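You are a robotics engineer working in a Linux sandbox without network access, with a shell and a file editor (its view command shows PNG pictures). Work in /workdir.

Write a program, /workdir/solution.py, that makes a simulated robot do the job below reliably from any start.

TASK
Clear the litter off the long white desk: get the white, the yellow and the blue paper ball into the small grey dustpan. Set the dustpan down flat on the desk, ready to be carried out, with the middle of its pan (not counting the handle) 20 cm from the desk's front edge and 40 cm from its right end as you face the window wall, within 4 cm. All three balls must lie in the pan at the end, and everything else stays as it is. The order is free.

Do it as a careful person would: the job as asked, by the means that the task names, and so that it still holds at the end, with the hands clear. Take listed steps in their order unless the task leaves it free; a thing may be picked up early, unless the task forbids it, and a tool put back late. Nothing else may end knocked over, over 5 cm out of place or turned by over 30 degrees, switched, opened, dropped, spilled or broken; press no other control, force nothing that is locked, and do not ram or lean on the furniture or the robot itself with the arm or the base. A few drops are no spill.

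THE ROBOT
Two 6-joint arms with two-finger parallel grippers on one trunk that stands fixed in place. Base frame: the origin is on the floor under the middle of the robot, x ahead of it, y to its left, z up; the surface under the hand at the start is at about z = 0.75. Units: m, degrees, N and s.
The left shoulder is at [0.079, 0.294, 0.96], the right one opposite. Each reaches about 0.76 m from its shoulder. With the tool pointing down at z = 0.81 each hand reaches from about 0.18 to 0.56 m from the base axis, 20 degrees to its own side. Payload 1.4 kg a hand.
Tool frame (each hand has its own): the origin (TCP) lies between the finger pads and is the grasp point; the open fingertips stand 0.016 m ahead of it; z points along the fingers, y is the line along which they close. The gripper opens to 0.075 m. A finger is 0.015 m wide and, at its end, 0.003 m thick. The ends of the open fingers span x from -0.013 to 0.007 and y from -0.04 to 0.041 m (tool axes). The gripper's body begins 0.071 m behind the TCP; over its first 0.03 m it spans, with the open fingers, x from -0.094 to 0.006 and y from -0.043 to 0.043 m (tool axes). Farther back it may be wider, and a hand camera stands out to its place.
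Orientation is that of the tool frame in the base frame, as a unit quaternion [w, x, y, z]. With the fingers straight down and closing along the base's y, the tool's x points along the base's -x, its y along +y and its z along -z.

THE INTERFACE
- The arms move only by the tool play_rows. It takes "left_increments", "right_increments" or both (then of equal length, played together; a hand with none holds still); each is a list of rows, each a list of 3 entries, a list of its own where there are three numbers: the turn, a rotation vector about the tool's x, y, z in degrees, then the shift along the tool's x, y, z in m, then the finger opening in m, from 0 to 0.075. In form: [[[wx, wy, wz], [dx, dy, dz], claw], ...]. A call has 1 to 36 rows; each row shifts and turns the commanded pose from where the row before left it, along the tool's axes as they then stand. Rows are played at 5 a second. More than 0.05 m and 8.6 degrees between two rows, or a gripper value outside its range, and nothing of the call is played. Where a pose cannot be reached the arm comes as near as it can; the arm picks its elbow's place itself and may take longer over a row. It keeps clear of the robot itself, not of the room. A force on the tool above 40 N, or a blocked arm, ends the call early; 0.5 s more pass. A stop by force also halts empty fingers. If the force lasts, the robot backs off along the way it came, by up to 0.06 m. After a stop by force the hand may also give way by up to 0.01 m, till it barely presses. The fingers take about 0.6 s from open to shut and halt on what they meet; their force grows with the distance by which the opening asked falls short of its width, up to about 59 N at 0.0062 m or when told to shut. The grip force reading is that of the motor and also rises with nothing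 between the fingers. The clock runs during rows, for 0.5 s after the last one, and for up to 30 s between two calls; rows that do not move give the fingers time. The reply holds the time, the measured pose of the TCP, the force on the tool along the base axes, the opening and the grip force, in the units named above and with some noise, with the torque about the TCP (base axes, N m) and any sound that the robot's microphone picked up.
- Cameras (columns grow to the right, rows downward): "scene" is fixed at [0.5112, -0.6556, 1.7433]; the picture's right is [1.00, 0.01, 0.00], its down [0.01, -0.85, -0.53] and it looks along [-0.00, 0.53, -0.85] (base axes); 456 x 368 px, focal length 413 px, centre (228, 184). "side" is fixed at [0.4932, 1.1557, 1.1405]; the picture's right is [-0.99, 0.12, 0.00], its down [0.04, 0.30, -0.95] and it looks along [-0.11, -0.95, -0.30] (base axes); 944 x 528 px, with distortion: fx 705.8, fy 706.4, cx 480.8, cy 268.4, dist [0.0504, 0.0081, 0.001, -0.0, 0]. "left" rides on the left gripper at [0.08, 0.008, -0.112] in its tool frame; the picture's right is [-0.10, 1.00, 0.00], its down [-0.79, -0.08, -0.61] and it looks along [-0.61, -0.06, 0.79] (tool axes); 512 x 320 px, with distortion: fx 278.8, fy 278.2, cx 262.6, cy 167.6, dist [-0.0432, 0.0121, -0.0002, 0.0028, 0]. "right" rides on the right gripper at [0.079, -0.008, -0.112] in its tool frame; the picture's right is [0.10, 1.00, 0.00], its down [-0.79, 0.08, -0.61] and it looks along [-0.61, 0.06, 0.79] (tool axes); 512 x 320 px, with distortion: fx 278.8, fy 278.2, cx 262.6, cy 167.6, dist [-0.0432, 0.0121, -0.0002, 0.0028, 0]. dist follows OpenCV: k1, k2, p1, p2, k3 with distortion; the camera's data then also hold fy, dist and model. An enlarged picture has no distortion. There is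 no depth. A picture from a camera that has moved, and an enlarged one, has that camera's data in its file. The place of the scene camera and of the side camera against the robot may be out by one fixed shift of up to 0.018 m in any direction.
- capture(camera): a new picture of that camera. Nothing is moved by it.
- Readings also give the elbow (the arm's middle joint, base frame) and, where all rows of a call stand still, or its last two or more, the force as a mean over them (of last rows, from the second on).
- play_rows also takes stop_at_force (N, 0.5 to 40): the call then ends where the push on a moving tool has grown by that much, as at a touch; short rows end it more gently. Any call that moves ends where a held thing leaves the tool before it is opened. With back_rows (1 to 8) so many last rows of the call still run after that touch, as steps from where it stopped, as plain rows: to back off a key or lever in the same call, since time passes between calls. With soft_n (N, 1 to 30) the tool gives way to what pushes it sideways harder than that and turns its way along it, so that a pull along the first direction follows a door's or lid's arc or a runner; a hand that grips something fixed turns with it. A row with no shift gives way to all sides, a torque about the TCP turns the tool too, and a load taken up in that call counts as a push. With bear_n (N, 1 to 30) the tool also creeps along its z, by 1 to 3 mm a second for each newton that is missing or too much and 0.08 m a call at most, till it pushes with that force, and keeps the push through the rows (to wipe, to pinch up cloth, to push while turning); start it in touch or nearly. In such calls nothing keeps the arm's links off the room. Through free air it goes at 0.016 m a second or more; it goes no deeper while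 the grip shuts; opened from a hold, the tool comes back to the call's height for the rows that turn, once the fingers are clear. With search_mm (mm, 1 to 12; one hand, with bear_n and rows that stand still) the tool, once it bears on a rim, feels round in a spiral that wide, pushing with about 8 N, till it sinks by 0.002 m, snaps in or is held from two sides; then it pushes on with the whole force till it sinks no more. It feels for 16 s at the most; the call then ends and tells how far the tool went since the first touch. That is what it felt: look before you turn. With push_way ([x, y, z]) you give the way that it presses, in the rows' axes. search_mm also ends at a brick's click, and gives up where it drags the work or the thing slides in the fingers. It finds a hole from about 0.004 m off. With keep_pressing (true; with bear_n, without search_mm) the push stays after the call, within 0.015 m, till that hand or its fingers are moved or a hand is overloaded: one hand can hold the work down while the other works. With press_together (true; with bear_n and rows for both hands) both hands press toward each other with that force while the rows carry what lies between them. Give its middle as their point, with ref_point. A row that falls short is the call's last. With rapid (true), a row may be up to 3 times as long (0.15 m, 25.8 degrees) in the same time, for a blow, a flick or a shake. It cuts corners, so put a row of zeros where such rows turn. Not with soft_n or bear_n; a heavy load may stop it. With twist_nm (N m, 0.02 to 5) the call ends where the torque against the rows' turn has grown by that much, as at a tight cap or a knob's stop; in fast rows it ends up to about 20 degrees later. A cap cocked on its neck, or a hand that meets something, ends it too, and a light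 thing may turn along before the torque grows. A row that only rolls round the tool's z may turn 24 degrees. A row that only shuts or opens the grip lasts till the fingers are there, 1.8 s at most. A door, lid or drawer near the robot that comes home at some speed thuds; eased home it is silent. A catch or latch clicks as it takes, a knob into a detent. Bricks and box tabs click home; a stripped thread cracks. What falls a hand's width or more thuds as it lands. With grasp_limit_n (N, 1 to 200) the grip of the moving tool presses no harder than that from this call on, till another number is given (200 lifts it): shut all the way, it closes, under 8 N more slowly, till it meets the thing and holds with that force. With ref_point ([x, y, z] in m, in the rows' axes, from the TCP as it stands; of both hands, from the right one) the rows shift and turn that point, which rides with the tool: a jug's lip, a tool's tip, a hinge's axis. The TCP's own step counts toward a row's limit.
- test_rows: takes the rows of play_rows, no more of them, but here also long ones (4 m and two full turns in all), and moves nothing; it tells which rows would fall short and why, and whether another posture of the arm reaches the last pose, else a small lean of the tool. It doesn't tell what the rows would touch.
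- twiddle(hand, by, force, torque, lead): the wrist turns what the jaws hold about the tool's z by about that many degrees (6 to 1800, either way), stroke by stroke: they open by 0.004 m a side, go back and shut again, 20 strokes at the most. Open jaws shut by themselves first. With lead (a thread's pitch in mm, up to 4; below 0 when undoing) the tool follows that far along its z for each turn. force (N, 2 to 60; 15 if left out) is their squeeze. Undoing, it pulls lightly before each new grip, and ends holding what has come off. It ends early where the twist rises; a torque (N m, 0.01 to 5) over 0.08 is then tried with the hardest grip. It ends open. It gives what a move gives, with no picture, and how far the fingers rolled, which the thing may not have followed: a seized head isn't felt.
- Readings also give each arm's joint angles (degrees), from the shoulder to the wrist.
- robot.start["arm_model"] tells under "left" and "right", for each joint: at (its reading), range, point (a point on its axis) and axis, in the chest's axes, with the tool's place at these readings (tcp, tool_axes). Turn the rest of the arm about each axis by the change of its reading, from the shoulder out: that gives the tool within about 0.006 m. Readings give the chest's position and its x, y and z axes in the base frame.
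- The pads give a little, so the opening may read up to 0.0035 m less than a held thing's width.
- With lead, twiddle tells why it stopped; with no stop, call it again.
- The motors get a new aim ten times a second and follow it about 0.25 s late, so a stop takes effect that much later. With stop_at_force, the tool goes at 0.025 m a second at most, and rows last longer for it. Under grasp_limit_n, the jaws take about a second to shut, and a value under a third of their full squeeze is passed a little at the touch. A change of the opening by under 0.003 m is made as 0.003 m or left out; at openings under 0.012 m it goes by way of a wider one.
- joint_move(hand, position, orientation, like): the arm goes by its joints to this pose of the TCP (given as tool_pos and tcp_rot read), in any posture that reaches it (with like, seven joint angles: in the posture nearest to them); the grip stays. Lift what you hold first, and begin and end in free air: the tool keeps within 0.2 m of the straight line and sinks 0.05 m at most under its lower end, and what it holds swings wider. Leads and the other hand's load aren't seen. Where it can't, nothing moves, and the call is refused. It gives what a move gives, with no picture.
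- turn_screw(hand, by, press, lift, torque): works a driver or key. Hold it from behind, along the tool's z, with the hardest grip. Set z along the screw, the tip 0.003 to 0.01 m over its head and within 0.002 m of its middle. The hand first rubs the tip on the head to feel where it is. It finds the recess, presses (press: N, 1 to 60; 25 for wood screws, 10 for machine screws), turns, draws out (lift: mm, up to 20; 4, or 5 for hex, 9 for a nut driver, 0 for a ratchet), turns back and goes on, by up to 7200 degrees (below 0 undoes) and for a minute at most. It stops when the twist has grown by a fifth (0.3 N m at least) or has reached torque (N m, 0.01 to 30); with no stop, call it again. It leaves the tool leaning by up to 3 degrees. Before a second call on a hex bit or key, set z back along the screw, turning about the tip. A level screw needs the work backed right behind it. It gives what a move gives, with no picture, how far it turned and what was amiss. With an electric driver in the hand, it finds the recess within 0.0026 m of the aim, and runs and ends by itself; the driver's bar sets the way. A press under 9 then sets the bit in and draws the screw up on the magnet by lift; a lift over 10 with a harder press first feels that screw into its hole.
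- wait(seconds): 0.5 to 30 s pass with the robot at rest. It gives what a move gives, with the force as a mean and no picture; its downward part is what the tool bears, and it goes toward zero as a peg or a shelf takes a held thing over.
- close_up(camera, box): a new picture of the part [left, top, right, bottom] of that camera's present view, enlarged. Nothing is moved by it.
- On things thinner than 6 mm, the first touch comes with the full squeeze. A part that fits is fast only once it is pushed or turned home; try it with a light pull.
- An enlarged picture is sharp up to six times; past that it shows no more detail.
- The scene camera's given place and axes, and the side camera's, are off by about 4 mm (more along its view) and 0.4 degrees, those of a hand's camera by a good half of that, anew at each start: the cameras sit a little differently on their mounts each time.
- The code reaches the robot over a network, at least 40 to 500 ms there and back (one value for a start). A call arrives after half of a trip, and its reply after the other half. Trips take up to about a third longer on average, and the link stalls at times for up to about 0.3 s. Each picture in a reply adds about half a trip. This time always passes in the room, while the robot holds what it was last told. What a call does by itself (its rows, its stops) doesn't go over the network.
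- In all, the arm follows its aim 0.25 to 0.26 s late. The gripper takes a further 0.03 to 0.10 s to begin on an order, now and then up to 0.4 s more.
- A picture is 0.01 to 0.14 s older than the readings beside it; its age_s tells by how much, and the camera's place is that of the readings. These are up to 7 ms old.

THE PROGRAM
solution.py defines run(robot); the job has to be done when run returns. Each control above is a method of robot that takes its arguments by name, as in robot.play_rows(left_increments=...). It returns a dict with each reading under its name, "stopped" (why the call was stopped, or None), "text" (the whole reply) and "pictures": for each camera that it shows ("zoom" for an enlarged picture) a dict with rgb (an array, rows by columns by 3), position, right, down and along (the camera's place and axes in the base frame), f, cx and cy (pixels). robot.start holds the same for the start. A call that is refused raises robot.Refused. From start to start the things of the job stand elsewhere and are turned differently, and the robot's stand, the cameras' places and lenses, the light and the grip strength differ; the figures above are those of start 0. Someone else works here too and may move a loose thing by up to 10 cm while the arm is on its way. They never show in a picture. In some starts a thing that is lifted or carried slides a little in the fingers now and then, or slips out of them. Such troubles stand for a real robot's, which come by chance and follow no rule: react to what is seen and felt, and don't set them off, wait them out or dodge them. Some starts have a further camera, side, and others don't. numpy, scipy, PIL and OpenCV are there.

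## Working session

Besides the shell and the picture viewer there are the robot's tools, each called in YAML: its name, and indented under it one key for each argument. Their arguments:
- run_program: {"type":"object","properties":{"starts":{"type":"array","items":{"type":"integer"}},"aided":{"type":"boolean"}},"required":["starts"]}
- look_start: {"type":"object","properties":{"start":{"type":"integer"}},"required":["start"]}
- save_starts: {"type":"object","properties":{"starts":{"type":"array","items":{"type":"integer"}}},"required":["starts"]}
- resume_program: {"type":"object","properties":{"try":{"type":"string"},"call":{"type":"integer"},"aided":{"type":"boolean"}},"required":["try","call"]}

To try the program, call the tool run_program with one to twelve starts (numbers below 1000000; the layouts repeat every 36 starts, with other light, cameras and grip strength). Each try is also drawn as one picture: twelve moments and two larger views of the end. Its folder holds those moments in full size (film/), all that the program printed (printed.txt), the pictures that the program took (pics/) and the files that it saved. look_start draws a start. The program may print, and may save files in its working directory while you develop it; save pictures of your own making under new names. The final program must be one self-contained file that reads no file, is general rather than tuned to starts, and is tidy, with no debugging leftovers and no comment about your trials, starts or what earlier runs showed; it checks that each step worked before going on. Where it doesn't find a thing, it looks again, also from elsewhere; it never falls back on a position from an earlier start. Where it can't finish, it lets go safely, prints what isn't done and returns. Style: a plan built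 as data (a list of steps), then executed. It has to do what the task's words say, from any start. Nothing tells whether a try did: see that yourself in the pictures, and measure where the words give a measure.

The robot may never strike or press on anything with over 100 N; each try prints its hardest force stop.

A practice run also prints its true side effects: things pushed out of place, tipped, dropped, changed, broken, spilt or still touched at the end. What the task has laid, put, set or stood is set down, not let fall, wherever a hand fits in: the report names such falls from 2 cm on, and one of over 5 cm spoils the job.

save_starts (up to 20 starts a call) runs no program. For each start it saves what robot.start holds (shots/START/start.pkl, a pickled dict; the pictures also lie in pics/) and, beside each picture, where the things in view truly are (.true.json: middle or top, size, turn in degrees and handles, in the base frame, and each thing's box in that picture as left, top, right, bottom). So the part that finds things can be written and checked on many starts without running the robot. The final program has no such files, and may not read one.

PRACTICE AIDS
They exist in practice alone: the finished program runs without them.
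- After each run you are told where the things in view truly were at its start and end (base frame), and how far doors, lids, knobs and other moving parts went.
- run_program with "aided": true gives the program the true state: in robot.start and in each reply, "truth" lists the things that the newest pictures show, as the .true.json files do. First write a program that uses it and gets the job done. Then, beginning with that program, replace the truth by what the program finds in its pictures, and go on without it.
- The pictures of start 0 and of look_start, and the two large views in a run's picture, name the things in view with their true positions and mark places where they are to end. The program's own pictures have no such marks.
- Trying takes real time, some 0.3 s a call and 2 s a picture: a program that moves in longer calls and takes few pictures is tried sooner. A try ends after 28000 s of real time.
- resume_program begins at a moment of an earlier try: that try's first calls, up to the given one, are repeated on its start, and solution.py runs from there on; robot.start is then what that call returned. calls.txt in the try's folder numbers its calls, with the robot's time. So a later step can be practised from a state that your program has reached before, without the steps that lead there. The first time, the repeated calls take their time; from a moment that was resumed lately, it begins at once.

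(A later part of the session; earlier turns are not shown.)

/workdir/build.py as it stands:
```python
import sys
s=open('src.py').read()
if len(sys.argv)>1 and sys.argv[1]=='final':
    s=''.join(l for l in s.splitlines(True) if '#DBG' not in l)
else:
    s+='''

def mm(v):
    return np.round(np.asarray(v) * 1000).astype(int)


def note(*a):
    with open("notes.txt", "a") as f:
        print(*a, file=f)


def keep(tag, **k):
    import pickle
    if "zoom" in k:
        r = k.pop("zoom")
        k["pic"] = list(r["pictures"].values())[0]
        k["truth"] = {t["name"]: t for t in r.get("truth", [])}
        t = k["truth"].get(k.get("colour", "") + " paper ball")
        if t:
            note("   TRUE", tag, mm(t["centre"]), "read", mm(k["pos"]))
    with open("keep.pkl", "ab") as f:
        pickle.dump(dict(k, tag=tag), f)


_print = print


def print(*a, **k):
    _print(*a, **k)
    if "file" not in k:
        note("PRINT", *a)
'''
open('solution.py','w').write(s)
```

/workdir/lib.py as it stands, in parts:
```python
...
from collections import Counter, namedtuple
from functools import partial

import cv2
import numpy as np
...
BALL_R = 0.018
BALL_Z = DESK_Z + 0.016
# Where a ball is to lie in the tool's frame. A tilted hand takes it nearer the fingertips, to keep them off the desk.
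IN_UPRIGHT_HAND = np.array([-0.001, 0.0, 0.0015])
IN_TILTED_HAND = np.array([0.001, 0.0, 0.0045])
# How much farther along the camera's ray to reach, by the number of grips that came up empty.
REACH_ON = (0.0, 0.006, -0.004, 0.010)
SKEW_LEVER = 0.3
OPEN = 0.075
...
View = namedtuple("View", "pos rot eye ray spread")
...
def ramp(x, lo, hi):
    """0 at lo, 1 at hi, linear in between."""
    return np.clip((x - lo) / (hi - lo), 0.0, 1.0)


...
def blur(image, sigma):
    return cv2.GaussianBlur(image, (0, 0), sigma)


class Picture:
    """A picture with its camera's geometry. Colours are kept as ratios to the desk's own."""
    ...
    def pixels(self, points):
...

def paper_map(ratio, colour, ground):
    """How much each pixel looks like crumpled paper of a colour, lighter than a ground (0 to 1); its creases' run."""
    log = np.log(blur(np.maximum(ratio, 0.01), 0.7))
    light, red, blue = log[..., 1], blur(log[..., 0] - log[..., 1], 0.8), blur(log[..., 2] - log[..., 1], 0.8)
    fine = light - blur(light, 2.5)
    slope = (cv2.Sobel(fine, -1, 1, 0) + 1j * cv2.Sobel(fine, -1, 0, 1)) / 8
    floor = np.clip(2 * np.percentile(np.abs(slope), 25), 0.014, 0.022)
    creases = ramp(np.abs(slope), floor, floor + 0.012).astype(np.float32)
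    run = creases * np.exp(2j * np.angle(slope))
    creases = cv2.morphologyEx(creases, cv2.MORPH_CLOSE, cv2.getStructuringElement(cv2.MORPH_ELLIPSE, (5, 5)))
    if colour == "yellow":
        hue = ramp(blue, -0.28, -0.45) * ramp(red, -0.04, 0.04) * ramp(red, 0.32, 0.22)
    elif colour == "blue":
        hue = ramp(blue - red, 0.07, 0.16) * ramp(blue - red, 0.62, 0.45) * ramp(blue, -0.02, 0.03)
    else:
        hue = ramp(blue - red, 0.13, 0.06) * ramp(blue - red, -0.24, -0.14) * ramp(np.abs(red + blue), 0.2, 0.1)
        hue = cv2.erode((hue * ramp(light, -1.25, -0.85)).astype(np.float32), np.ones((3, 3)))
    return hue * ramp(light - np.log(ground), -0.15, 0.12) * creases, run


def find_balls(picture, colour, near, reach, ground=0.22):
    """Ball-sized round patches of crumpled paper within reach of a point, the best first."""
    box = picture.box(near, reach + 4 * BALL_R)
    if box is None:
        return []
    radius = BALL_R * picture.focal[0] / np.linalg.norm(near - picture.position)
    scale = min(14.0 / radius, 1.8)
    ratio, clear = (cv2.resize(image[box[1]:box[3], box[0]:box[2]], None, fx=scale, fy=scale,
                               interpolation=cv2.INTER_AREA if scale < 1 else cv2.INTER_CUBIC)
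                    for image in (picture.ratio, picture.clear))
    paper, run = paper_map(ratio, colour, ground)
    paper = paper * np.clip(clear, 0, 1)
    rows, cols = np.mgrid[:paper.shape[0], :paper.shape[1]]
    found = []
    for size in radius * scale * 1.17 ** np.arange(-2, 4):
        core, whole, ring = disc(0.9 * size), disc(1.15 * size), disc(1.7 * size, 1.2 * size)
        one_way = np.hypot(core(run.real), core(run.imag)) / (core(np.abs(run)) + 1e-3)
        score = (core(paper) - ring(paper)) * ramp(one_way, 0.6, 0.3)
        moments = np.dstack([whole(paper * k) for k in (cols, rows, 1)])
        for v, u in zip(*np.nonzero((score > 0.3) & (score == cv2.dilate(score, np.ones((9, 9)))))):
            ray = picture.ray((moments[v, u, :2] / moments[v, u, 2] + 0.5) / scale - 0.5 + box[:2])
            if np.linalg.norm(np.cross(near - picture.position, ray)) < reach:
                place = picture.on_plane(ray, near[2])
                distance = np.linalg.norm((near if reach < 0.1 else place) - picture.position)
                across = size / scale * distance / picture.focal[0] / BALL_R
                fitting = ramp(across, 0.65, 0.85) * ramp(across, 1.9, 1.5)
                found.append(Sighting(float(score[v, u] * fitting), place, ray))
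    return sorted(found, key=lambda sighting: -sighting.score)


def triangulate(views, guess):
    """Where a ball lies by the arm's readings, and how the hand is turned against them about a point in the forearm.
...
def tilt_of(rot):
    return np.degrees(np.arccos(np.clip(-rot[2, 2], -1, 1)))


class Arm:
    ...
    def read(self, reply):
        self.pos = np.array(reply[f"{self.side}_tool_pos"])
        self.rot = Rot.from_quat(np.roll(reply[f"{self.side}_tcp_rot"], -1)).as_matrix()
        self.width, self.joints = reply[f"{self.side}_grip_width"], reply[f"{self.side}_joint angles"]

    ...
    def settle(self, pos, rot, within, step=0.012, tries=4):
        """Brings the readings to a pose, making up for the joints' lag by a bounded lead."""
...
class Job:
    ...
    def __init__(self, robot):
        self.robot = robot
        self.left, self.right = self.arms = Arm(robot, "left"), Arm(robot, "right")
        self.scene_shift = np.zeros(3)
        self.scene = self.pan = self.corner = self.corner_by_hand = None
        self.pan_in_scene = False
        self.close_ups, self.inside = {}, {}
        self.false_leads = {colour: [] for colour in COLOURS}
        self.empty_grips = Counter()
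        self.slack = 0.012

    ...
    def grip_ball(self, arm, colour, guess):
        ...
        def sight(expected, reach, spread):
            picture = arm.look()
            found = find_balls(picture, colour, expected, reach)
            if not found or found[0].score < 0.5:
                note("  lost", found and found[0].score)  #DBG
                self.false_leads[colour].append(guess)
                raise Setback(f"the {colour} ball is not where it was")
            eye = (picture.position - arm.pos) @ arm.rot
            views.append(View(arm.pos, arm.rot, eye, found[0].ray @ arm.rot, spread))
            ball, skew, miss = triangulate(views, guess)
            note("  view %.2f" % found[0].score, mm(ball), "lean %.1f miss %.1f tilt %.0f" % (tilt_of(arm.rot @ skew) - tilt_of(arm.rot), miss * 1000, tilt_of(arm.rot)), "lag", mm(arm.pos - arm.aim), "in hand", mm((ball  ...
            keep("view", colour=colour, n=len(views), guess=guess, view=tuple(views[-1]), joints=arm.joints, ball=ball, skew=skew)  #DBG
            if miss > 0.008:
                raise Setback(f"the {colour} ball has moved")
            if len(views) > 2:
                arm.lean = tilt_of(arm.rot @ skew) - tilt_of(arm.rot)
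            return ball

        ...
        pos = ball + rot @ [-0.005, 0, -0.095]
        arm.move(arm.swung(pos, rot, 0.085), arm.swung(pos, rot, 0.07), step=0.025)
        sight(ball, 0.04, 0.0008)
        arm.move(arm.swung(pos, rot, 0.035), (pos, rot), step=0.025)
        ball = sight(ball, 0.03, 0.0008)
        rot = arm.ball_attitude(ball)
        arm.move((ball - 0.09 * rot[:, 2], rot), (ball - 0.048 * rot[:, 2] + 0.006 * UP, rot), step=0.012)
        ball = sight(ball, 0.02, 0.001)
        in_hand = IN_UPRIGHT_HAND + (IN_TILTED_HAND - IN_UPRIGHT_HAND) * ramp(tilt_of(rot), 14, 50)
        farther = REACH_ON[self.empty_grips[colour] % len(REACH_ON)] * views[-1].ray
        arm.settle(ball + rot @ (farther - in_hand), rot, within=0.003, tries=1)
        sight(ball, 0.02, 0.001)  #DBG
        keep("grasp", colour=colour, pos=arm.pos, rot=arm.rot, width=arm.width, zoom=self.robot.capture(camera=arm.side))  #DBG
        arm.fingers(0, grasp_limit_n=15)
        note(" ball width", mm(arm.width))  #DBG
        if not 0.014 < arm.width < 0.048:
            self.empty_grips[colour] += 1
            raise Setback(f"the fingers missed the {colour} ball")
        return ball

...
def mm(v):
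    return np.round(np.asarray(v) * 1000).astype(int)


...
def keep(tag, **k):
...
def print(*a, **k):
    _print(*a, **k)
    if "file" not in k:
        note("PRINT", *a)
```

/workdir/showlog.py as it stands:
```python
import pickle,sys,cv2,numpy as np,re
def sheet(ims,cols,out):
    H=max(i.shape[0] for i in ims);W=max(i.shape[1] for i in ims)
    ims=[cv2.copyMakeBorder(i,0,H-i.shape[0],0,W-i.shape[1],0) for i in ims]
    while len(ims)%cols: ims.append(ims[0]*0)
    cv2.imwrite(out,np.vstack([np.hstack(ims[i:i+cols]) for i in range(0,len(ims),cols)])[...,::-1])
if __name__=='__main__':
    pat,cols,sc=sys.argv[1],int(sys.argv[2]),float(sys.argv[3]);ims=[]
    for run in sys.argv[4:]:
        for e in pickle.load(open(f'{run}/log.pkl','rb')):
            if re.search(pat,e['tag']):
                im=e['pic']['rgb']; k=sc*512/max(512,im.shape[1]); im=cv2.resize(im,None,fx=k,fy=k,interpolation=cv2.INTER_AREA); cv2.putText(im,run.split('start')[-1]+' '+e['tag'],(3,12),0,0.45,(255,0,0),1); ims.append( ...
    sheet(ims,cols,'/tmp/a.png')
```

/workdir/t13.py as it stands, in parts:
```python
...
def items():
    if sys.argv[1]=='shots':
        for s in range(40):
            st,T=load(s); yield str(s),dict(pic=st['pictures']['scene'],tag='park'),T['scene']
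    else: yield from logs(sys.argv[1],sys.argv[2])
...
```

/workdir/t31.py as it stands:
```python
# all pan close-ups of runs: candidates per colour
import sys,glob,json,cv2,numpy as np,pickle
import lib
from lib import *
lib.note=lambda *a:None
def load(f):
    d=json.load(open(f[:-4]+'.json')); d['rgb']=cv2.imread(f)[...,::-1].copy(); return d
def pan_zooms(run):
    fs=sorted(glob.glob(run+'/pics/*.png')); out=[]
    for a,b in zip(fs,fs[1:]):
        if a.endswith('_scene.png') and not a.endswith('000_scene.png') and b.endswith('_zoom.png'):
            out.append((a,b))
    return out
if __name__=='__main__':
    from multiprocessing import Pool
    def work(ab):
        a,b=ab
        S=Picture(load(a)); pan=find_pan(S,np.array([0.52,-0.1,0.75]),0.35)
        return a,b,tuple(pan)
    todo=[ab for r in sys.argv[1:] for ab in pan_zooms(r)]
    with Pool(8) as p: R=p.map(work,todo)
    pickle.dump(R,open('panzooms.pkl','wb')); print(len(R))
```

View /tmp/a.png

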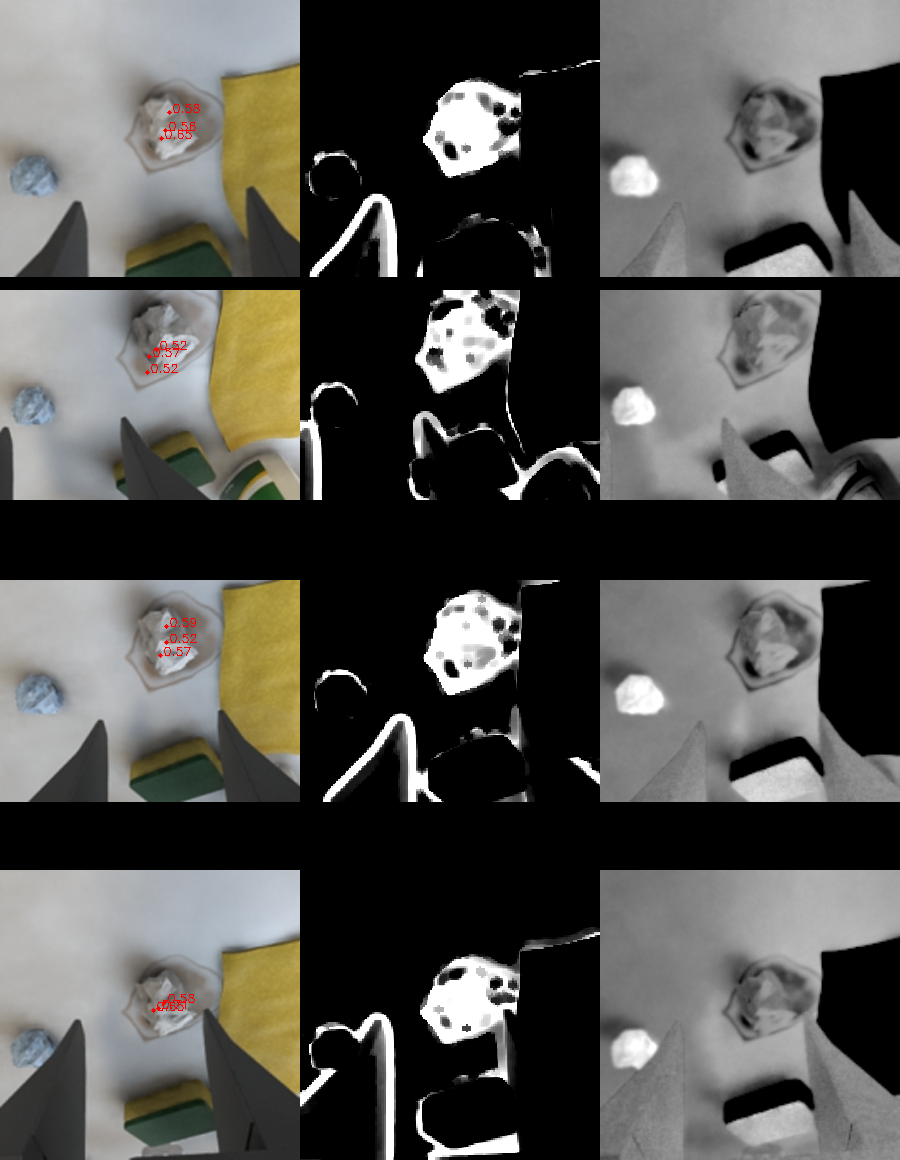

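```bash
cd /workdir; ls -d runs/*start25 runs/*start133 runs/*start61 runs/*start97 2>/dev/null; grep -A8 "white ball into" runs/022_start133/notes.txt | cut -c1-120; ls runs/022_start133/pics/*_left.png | xargs -n1 basename | tr '\n' ' '; cat > t40.py <<'E'
from t31 import *
from showlog import sheet
import sys
def crop(f,near,half=0.06):
    d=load(f);P=Picture(d);near=np.array(near)
    box=P.box(near,half)
    if box is None: return []
    radius=BALL_R*P.focal[0]/np.linalg.norm(near-P.position); scale=min(14/radius,1.8)
    r=cv2.resize(P.ratio[box[1]:box[3],box[0]:box[2]],None,fx=scale,fy=scale,interpolation=cv2.INTER_AREA if scale<1 else cv2.INTER_CUBIC)
    log=np.log(blur(np.maximum(r,0.01),0.7)); red=blur(log[...,0]-log[...,1],0.8); blue=blur(log[...,2]-log[...,1],0.8)
    g=lambda x:np.dstack([np.clip(x,0,255).astype(np.uint8)]*3)
    out=[np.clip(r*180,0,255).astype(np.uint8),g(128+red*800),g(128+blue*800),g(128+(red+0.6*blue)*1500),g(paper_map(r,'white',0.22)[0]*255)]
    return [cv2.resize(o,(200,200),interpolation=cv2.INTER_CUBIC) for o in out]
if __name__=='__main__':
    ims=[]
    for n in ('010_zoom','037_left','042_left'):
        ims+=crop(f'runs/025_start2077/pics/{n}.png',[0.505,0.265,0.766])
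    for f in sorted(glob.glob('runs/022_start133/pics/*_left.png'))[1:5:2]+sorted(glob.glob('runs/022_start133/pics/*_zoom.png'))[1:2]:
        ims+=crop(f,[0.5,0.27,0.766])
    sheet(ims,5,'/tmp/a.png')
E
python t40.py
```

```text
runs/006_start25
runs/022_start133
== put the white ball into the dustpan
 seek white 0.77 [493 285 766] True
  view 0.75 [518 270 767] lean -1.1 miss 0.2 tilt 14 lag [-1  1  0] in hand [-46 -19 173]
  view 0.56 [513 286 770] lean 0.3 miss 0.2 tilt 14 lag [ 0 -1  3] in hand [ 15  80 101]
  view 0.61 [510 274 780] lean 0.4 miss 1.2 tilt 14 lag [0 1 2] in hand [12  0 83]
  view 0.71 [505 273 781] lean -0.7 miss 2.5 tilt 15 lag [1 0 5] in hand [ 7 -3 56]
   settle [2 0 1] [-1  0 -5] [45. 88. 33.]
  view 0.79 [498 272 782] lean -4.0 miss 5.0 tilt 15 lag [3 1 6] in hand [ 8 -2  0]
 ball width 31
000_left.png 038_left.png 040_left.png 042_left.png 045_left.png 047_left.png 048_left.png 057_left.png 069_left.png 071_left.png 073_left.png 076_left.png 078_left.png 079_left.png 089_left.png 101_left.png 103_left.png 105_left.png 108_left.png 110_left.png 111_left.png 120_left.png 
```

View /tmp/a.png

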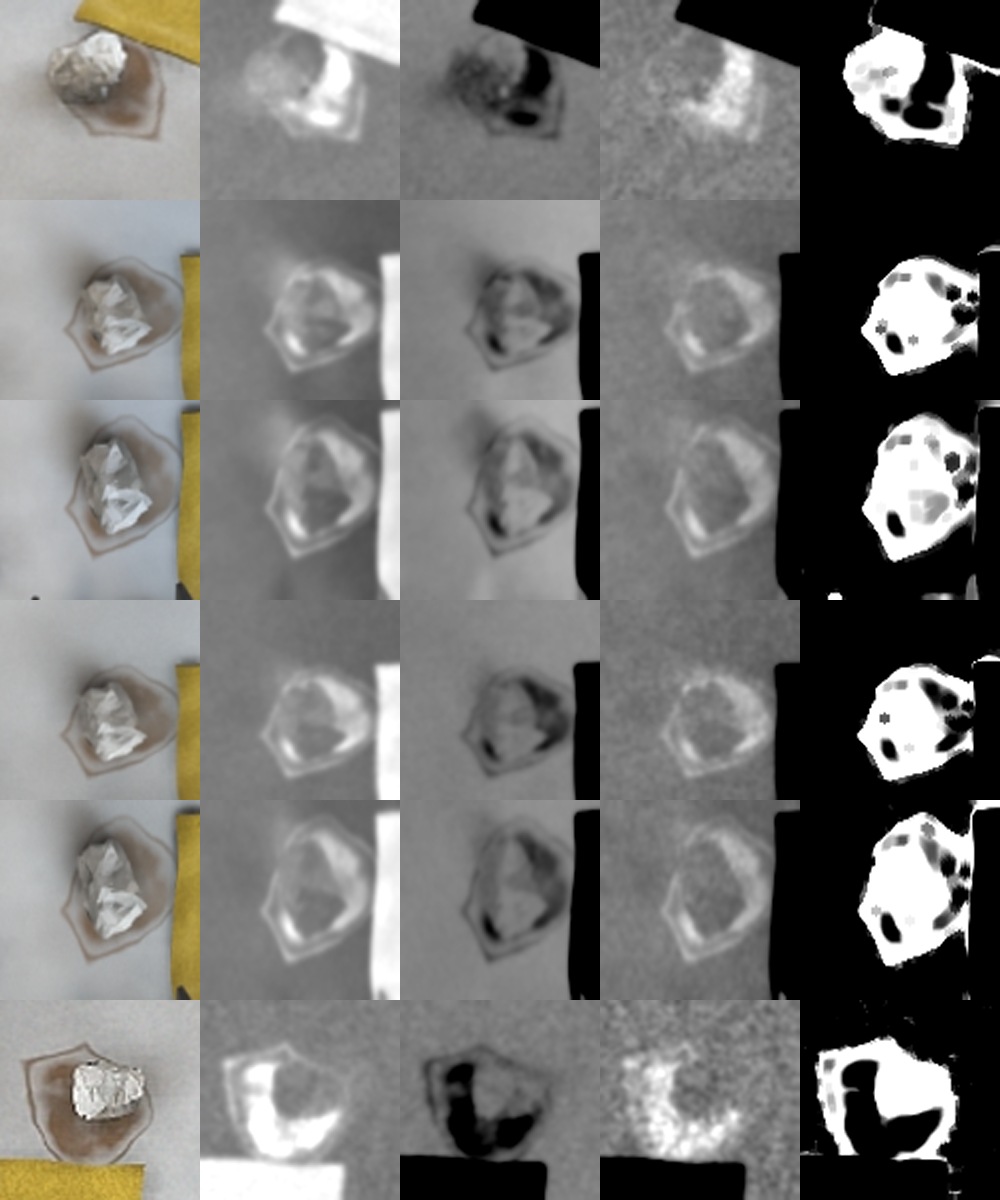

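```bash
cd /workdir; cat > t41.py <<'E'
# dataset of hand views: (file, colour, ball estimate, ray in base)
from t31 import *
def entries(run):
    out=[]
    try:
        f=open(run+'/keep.pkl','rb')
    except OSError: return out
    while True:
        try: out.append(pickle.load(f))
        except EOFError: break
    return out
def views(run):
    cams=[(f,np.array(json.load(open(f[:-4]+'.json'))['position'])) for f in sorted(glob.glob(run+'/pics/*_left.png')+glob.glob(run+'/pics/*_right.png'))]
    out=[]
    for e in entries(run):
        if e['tag']=='view' and e['n']<=4:
            pos,rot,eye,ray,_=e['view']; c=pos+rot@eye
            f,p=min(cams,key=lambda fp:np.linalg.norm(fp[1]-c))
            if np.linalg.norm(p-c)<1e-4: out.append(dict(f=f,colour=e['colour'],n=e['n'],ball=e['ball'],ray=rot@ray,guess=e['guess'],view=e['view'],run=run))
    return out
if __name__=='__main__':
    from multiprocessing import Pool
    runs=sorted(glob.glob('runs/019*')+glob.glob('runs/02[01245]*'))
    with Pool(8) as p: V=[v for r in p.map(views,runs) for v in r]
    pickle.dump(V,open('handviews.pkl','wb')); print(len(V),Counter(v['colour'] for v in V))
E
python t41.py; cat > t42.py <<'E'
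from t31 import *
V=[v for v in pickle.load(open('handviews.pkl','rb')) if v['colour']=='white' and '2077' not in v['run'] and '133' not in v['run']]
def work(v):
    P=Picture(load(v['f'])); near=P.position+v['ray']*np.linalg.norm(v['ball']-P.position)
    box=P.box(near,0.03+4*BALL_R); radius=BALL_R*P.focal[0]/np.linalg.norm(near-P.position); scale=min(14/radius,1.8)
    r=cv2.resize(P.ratio[box[1]:box[3],box[0]:box[2]],None,fx=scale,fy=scale,interpolation=cv2.INTER_AREA if scale<1 else cv2.INTER_CUBIC)
    log=np.log(blur(np.maximum(r,0.01),0.7)); red=blur(log[...,0]-log[...,1],0.8); blue=blur(log[...,2]-log[...,1],0.8)
    u,w=(P.pixels(near)-box[:2]+0.5)*scale-0.5; rr=np.hypot(*(np.mgrid[:r.shape[0],:r.shape[1]]-np.array([w,u])[:,None,None]))
    m=rr<0.9*radius*scale
    o=[]
    for k in (0.4,0.5,0.6,0.7,0.8):
        p=red+k*blue; o+=[np.percentile(p[m],[50,90])]
    return np.array(o)
from multiprocessing import Pool
with Pool(8) as p: R=np.array(p.map(work,V))
np.set_printoptions(precision=3,suppress=True)
print(len(R))
for i,k in enumerate((0.4,0.5,0.6,0.7,0.8)): print(k,'median of ball',np.percentile(R[:,i,0],[1,10,50,90,99]),'90pct of ball',np.percentile(R[:,i,1],[1,10,50,90,99,100]))
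E
python t42.py
```

```text
1519 Counter({'yellow': 692, 'white': 415, 'blue': 412})
384
0.4 median of ball [-0.01  -0.002  0.008  0.016  0.028] 90pct of ball [0.001 0.008 0.018 0.027 0.037 0.043]
0.5 median of ball [-0.012 -0.005  0.005  0.014  0.025] 90pct of ball [-0.002  0.004  0.013  0.022  0.035  0.038]
0.6 median of ball [-0.014 -0.006  0.002  0.011  0.023] 90pct of ball [-0.008  0.     0.009  0.019  0.032  0.038]
0.7 median of ball [-0.017 -0.009 -0.001  0.008  0.021] 90pct of ball [-0.011 -0.003  0.006  0.016  0.031  0.038]
0.8 median of ball [-0.02  -0.012 -0.003  0.006  0.02 ] 90pct of ball [-0.014 -0.005  0.004  0.014  0.031  0.038]
```

```bash
cd /workdir; cat > t43.py <<'E'
from t31 import *
import lib,sys
from showlog import sheet
old=lib.paper_map
def make(lo,hi,k=0.6,dil=False):
    def pm(ratio,colour,ground):
        paper,run=old(ratio,colour,ground)
        if colour=='white':
            log=np.log(blur(np.maximum(ratio,0.01),0.7)); light=log[...,1]; red=blur(log[...,0]-log[...,1],0.8); blue=blur(log[...,2]-log[...,1],0.8)
            pink=red+k*blue
            pale=(np.abs(red-blue)<0.2)&(light>-0.7)
            ref=np.median(pink[pale]) if pale.any() else 0
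            w=ramp(pink-ref,hi,lo).astype(np.float32)
            if dil: w=cv2.erode(w,np.ones((3,3)))
            paper=paper*w
        return paper,run
    return pm
V=[v for v in pickle.load(open('handviews.pkl','rb')) if v['colour']=='white']
variants={'old':old,'a':make(0.012,0.03),'b':make(0.008,0.024),'c':make(0.012,0.03,dil=True),'d':make(0.018,0.034,dil=True)}
def work(v):
    P=Picture(load(v['f'])); stain='2077' in v['run'] or '133' in v['run']
    near=P.position+v['ray']*np.linalg.norm(v['ball']-P.position)
    o=[]
    for n,pm in variants.items():
        lib.paper_map=pm
        F=find_balls(P,'white',near,0.03)
        o.append([F[0].score,np.linalg.norm(F[0].ray-v['ray'])*np.linalg.norm(near-P.position)*1000] if F else [0,99])
    return stain,o
if __name__=='__main__':
    from multiprocessing import Pool
    with Pool(8) as p: R=p.map(work,V)
    np.set_printoptions(precision=2,suppress=True)
    for st in (False,True):
        A=np.array([o for s,o in R if s==st])
        for i,n in enumerate(variants): print(st,n,len(A),'score',np.percentile(A[:,i,0],[0,1,5,20,50]),'shift',np.percentile(A[:,i,1],[50,90,99,100]))
E
python t43.py
```

```text
False old 384 score [0.71 0.75 0.81 0.87 0.93] shift [0.29 0.84 2.19 3.77]
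False a 384 score [0.54 0.66 0.75 0.85 0.9 ] shift [ 0.53  1.63  5.86 14.56]
False b 384 score [0.43 0.58 0.67 0.78 0.87] shift [ 1.21  3.14 13.97 15.38]
False c 384 score [0.42 0.59 0.68 0.8  0.88] shift [ 1.12  2.99 13.75 15.14]
False d 384 score [0.55 0.69 0.78 0.87 0.91] shift [ 0.45  1.62  3.64 13.62]
True old 31 score [0.57 0.57 0.57 0.59 0.66] shift [1.18 7.34 8.17 8.24]
True a 31 score [0.59 0.59 0.6  0.62 0.65] shift [11.86 16.57 16.84 16.87]
True b 31 score [0.58 0.59 0.59 0.61 0.64] shift [11.56 16.88 17.3  17.31]
True c 31 score [0.58 0.58 0.6  0.61 0.66] shift [10.48 16.74 16.8  16.82]
True d 31 score [0.6  0.6  0.61 0.63 0.65] shift [11.77 16.39 16.7  16.72]
```

```bash
cd /workdir; cat > t44.py <<'E'
from t43 import *
def crop(f,near,half=0.055):
    d=load(f);P=Picture(d);near=np.array(near)
    box=P.box(near,half)
    radius=BALL_R*P.focal[0]/np.linalg.norm(near-P.position); scale=min(14/radius,1.8)
    r=cv2.resize(P.ratio[box[1]:box[3],box[0]:box[2]],None,fx=scale,fy=scale,interpolation=cv2.INTER_AREA if scale<1 else cv2.INTER_CUBIC)
    log=np.log(blur(np.maximum(r,0.01),0.7)); light=log[...,1]; red=blur(log[...,0]-log[...,1],0.8); blue=blur(log[...,2]-log[...,1],0.8)
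    fine = light - blur(light, 2.5); slope = np.hypot(cv2.Sobel(fine, -1, 1, 0),cv2.Sobel(fine, -1, 0, 1)) / 8
    g=lambda x:np.dstack([np.clip(x,0,255).astype(np.uint8)]*3)
    pm=variants['a'](r,'white',0.22)[0].astype(np.float32)
    op=cv2.morphologyEx(pm,cv2.MORPH_OPEN,cv2.getStructuringElement(cv2.MORPH_ELLIPSE,(9,9)))
    ridge=np.maximum(fine,0)
    out=[np.clip(r*180,0,255).astype(np.uint8),g(slope*3000),g(128+fine*600),g(pm*255),g(op*255),g(128+(red-blue)*600)]
    return [cv2.resize(o,(190,190),interpolation=cv2.INTER_CUBIC) for o in out]
ims=[]
for n in ('037_left','040_left','042_left','045_left'):
    ims+=crop(f'runs/025_start2077/pics/{n}.png',[0.512,0.26,0.766])
for n in ('040_left','045_left'):
    ims+=crop(f'runs/022_start133/pics/{n}.png',[0.51,0.275,0.766])
sheet(ims,6,'/tmp/a.png')
E
python t44.py
```

```text
(no output)
```

View /tmp/a.png

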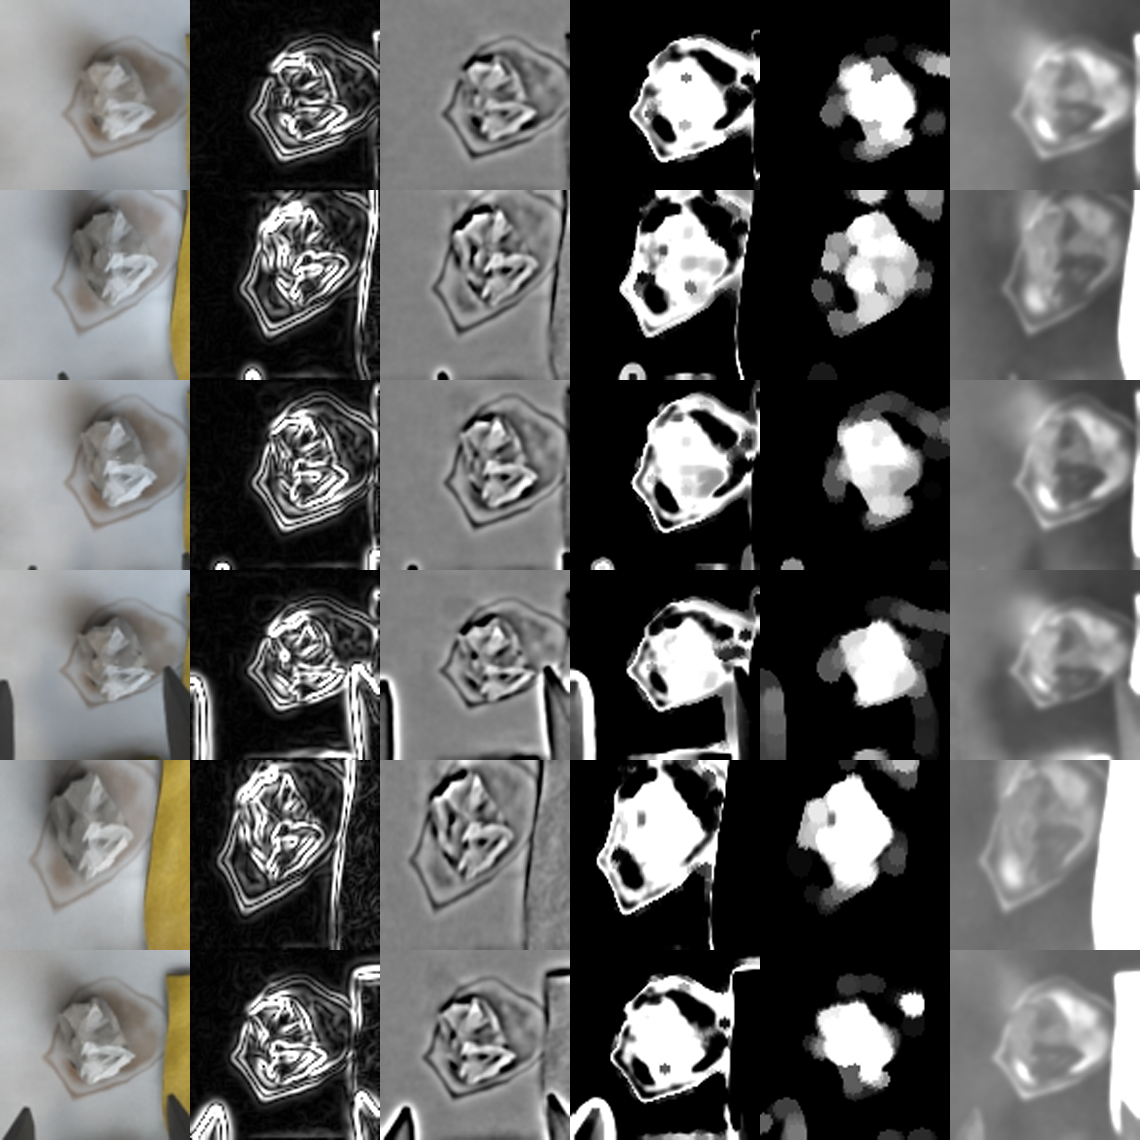

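```bash
cd /workdir; python - <<'E'
s=open('src.py').read()
def rep(a,b):
    global s
    assert s.count(a)==1,(s.count(a),a)
    s=s.replace(a,b)
rep('''# Where a ball is to lie in the tool's frame. A tilted hand takes it nearer the fingertips, to keep them off the desk.
IN_UPRIGHT_HAND = np.array([-0.001, 0.0, 0.0015])
IN_TILTED_HAND = np.array([0.001, 0.0, 0.0045])
# How much farther along the camera's ray to reach, by the number of grips that came up empty.
REACH_ON = (0.0, 0.006, -0.004, 0.010)
''','''# Where a ball is to lie in the tool's frame, and how much farther along the camera's ray to reach for it:
# by the hand's tilt, and by the number of grips that failed.
IN_HAND = np.array([0.0, 0.0, 0.003])
TILTS, REACH_BY_TILT = (14, 28, 37, 50), (-0.003, -0.008, -0.007, 0.001)
REACH_BY_FAILURES = (0.0, 0.0, 0.006, -0.006)
''')
rep('''        in_hand = IN_UPRIGHT_HAND + (IN_TILTED_HAND - IN_UPRIGHT_HAND) * ramp(tilt_of(rot), 14, 50)
        farther = REACH_ON[self.empty_grips[colour] % len(REACH_ON)] * views[-1].ray
        arm.settle(ball + rot @ (farther - in_hand), rot, within=0.003, tries=1)
''','''        farther = np.interp(tilt_of(rot), TILTS, REACH_BY_TILT)
        farther += REACH_BY_FAILURES[self.grips[colour] % len(REACH_BY_FAILURES)]
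        self.grips[colour] += 1
        arm.settle(ball + rot @ (farther * views[-1].ray - IN_HAND), rot, within=0.003, tries=1)
''')
rep('''            self.empty_grips[colour] += 1
''','')
rep('self.empty_grips = Counter()','self.grips = Counter()')
rep('''def find_balls(picture''','''def without_stain(paper, ratio):
    """A paper map rid of a pinkish stain on the desk and of that stain's thin rim."""
    log = np.log(blur(np.maximum(ratio, 0.01), 0.7))
    pink = blur(log @ np.float32([1, -1.6, 0.6]), 0.8)
    desk = (np.abs(log[..., 0] - log[..., 2]) < 0.2) & (log[..., 1] > -0.7)
    paper = paper * ramp(pink - (np.median(pink[desk]) if desk.any() else 0), 0.03, 0.012)
    return cv2.morphologyEx(paper.astype(np.float32), cv2.MORPH_OPEN, oval(9))


def find_balls(picture''')
rep('''def paper_map(ratio''','''def oval(size):
    return cv2.getStructuringElement(cv2.MORPH_ELLIPSE, (size, size))


def paper_map(ratio''')
rep('cv2.MORPH_CLOSE, cv2.getStructuringElement(cv2.MORPH_ELLIPSE, (5, 5)))','cv2.MORPH_CLOSE, oval(5))')
rep('''    paper = paper * np.clip(clear, 0, 1)
    rows, cols = np.mgrid[:paper.shape[0], :paper.shape[1]]
    found = []
    for size in radius * scale * 1.17 ** np.arange(-2, 4):
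''','''    papers, close = [paper * np.clip(clear, 0, 1)], reach < 0.1
    if close and colour == "white":
        papers.append(0.9 * without_stain(papers[0], ratio))
    rows, cols = np.mgrid[:paper.shape[0], :paper.shape[1]]
    found = []
    for paper, size in product(papers, radius * scale * 1.17 ** np.arange(-2, 4)):
''')
rep('(near if reach < 0.1 else place)','(near if close else place)')
rep('from functools import partial\n','from functools import partial\nfrom itertools import product\n')
rep('''            views.append(View(arm.pos, arm.rot, eye, found[0].ray @ arm.rot, spread))
''','''            doubt = 1 + 5 * ramp(found[0].score, 0.8, 0.55)
            views.append(View(arm.pos, arm.rot, eye, found[0].ray @ arm.rot, spread * doubt))
''')
open('src.py','w').write(s)
E
python build.py; cp solution.py lib.py; cat > t45.py <<'E'
from t31 import *
V=[v for v in pickle.load(open('handviews.pkl','rb')) if v['colour']=='white']
def work(v):
    P=Picture(load(v['f'])); stain='2077' in v['run'] or '133' in v['run']
    near=P.position+v['ray']*np.linalg.norm(v['ball']-P.position)
    F=find_balls(P,'white',near,0.03)
    return stain,[F[0].score,np.linalg.norm(F[0].ray-v['ray'])*np.linalg.norm(near-P.position)*1000],F[0].ray
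from multiprocessing import Pool
with Pool(8) as p: R=p.map(work,V)
np.set_printoptions(precision=2,suppress=True)
for st in (False,True):
    A=np.array([o for s,o,_ in R if s==st]); print(st,len(A),'score',np.percentile(A[:,0],[0,1,5,20,50]),'shift',np.percentile(A[:,1],[50,90,99,100]))
views=[]
for v,(s,o,ray) in zip(V,R):
    if s:
        if v['n']==1: views=[]
        pos,rot,eye,_,sp=v['view']; views.append(View(pos,rot,eye,ray@rot,sp*(1+5*ramp(o[0],0.8,0.55))))
        b,sk,m=triangulate(views,v['guess'])
        if v['n']>=3 or len(sys.argv)>1: print(v['run'][-4:],v['n'],'%.2f'%o[0],mm(b),'was',mm(v['ball']),'miss %.1f'%(m*1000))
A=[v for v in pickle.load(open('handviews.pkl','rb'))]
E
python t45.py; cat runs/019*/notes.txt runs/02[0245]*/notes.txt | grep " view " | awk '{print $2}' | sort -n | awk '{a[NR]=$1} END{print NR, a[int(NR*0.01)],a[int(NR*0.03)],a[int(NR*0.05)],a[int(NR*0.1)],a[int(NR*0.5)]}'
```

```text
False 384 score [0.73 0.75 0.81 0.87 0.93] shift [0.29 0.86 2.19 2.91]
True 31 score [0.63 0.63 0.65 0.67 0.69] shift [ 7.93 16.05 16.41 16.5 ]
t133 3 0.78 [500 274 769] was [510 274 780] miss 0.4
t133 4 0.80 [503 276 768] was [505 273 781] miss 1.0
2077 3 0.70 [501 274 769] was [472 260 778] miss 1.6
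2077 3 0.68 [499 274 768] was [471 258 779] miss 3.4
2077 3 0.70 [500 275 769] was [471 258 780] miss 2.0
2077 3 0.70 [500 274 768] was [472 259 779] miss 1.9
2077 3 0.68 [497 276 770] was [471 258 780] miss 3.2
2077 3 0.69 [501 274 769] was [472 258 779] miss 2.2
2077 3 0.67 [498 275 769] was [471 257 780] miss 3.1
2077 3 0.69 [502 273 768] was [472 258 780] miss 1.9
2077 3 0.67 [500 275 769] was [471 257 781] miss 2.9
1819 0.60 0.76 0.80 0.86 0.97
```

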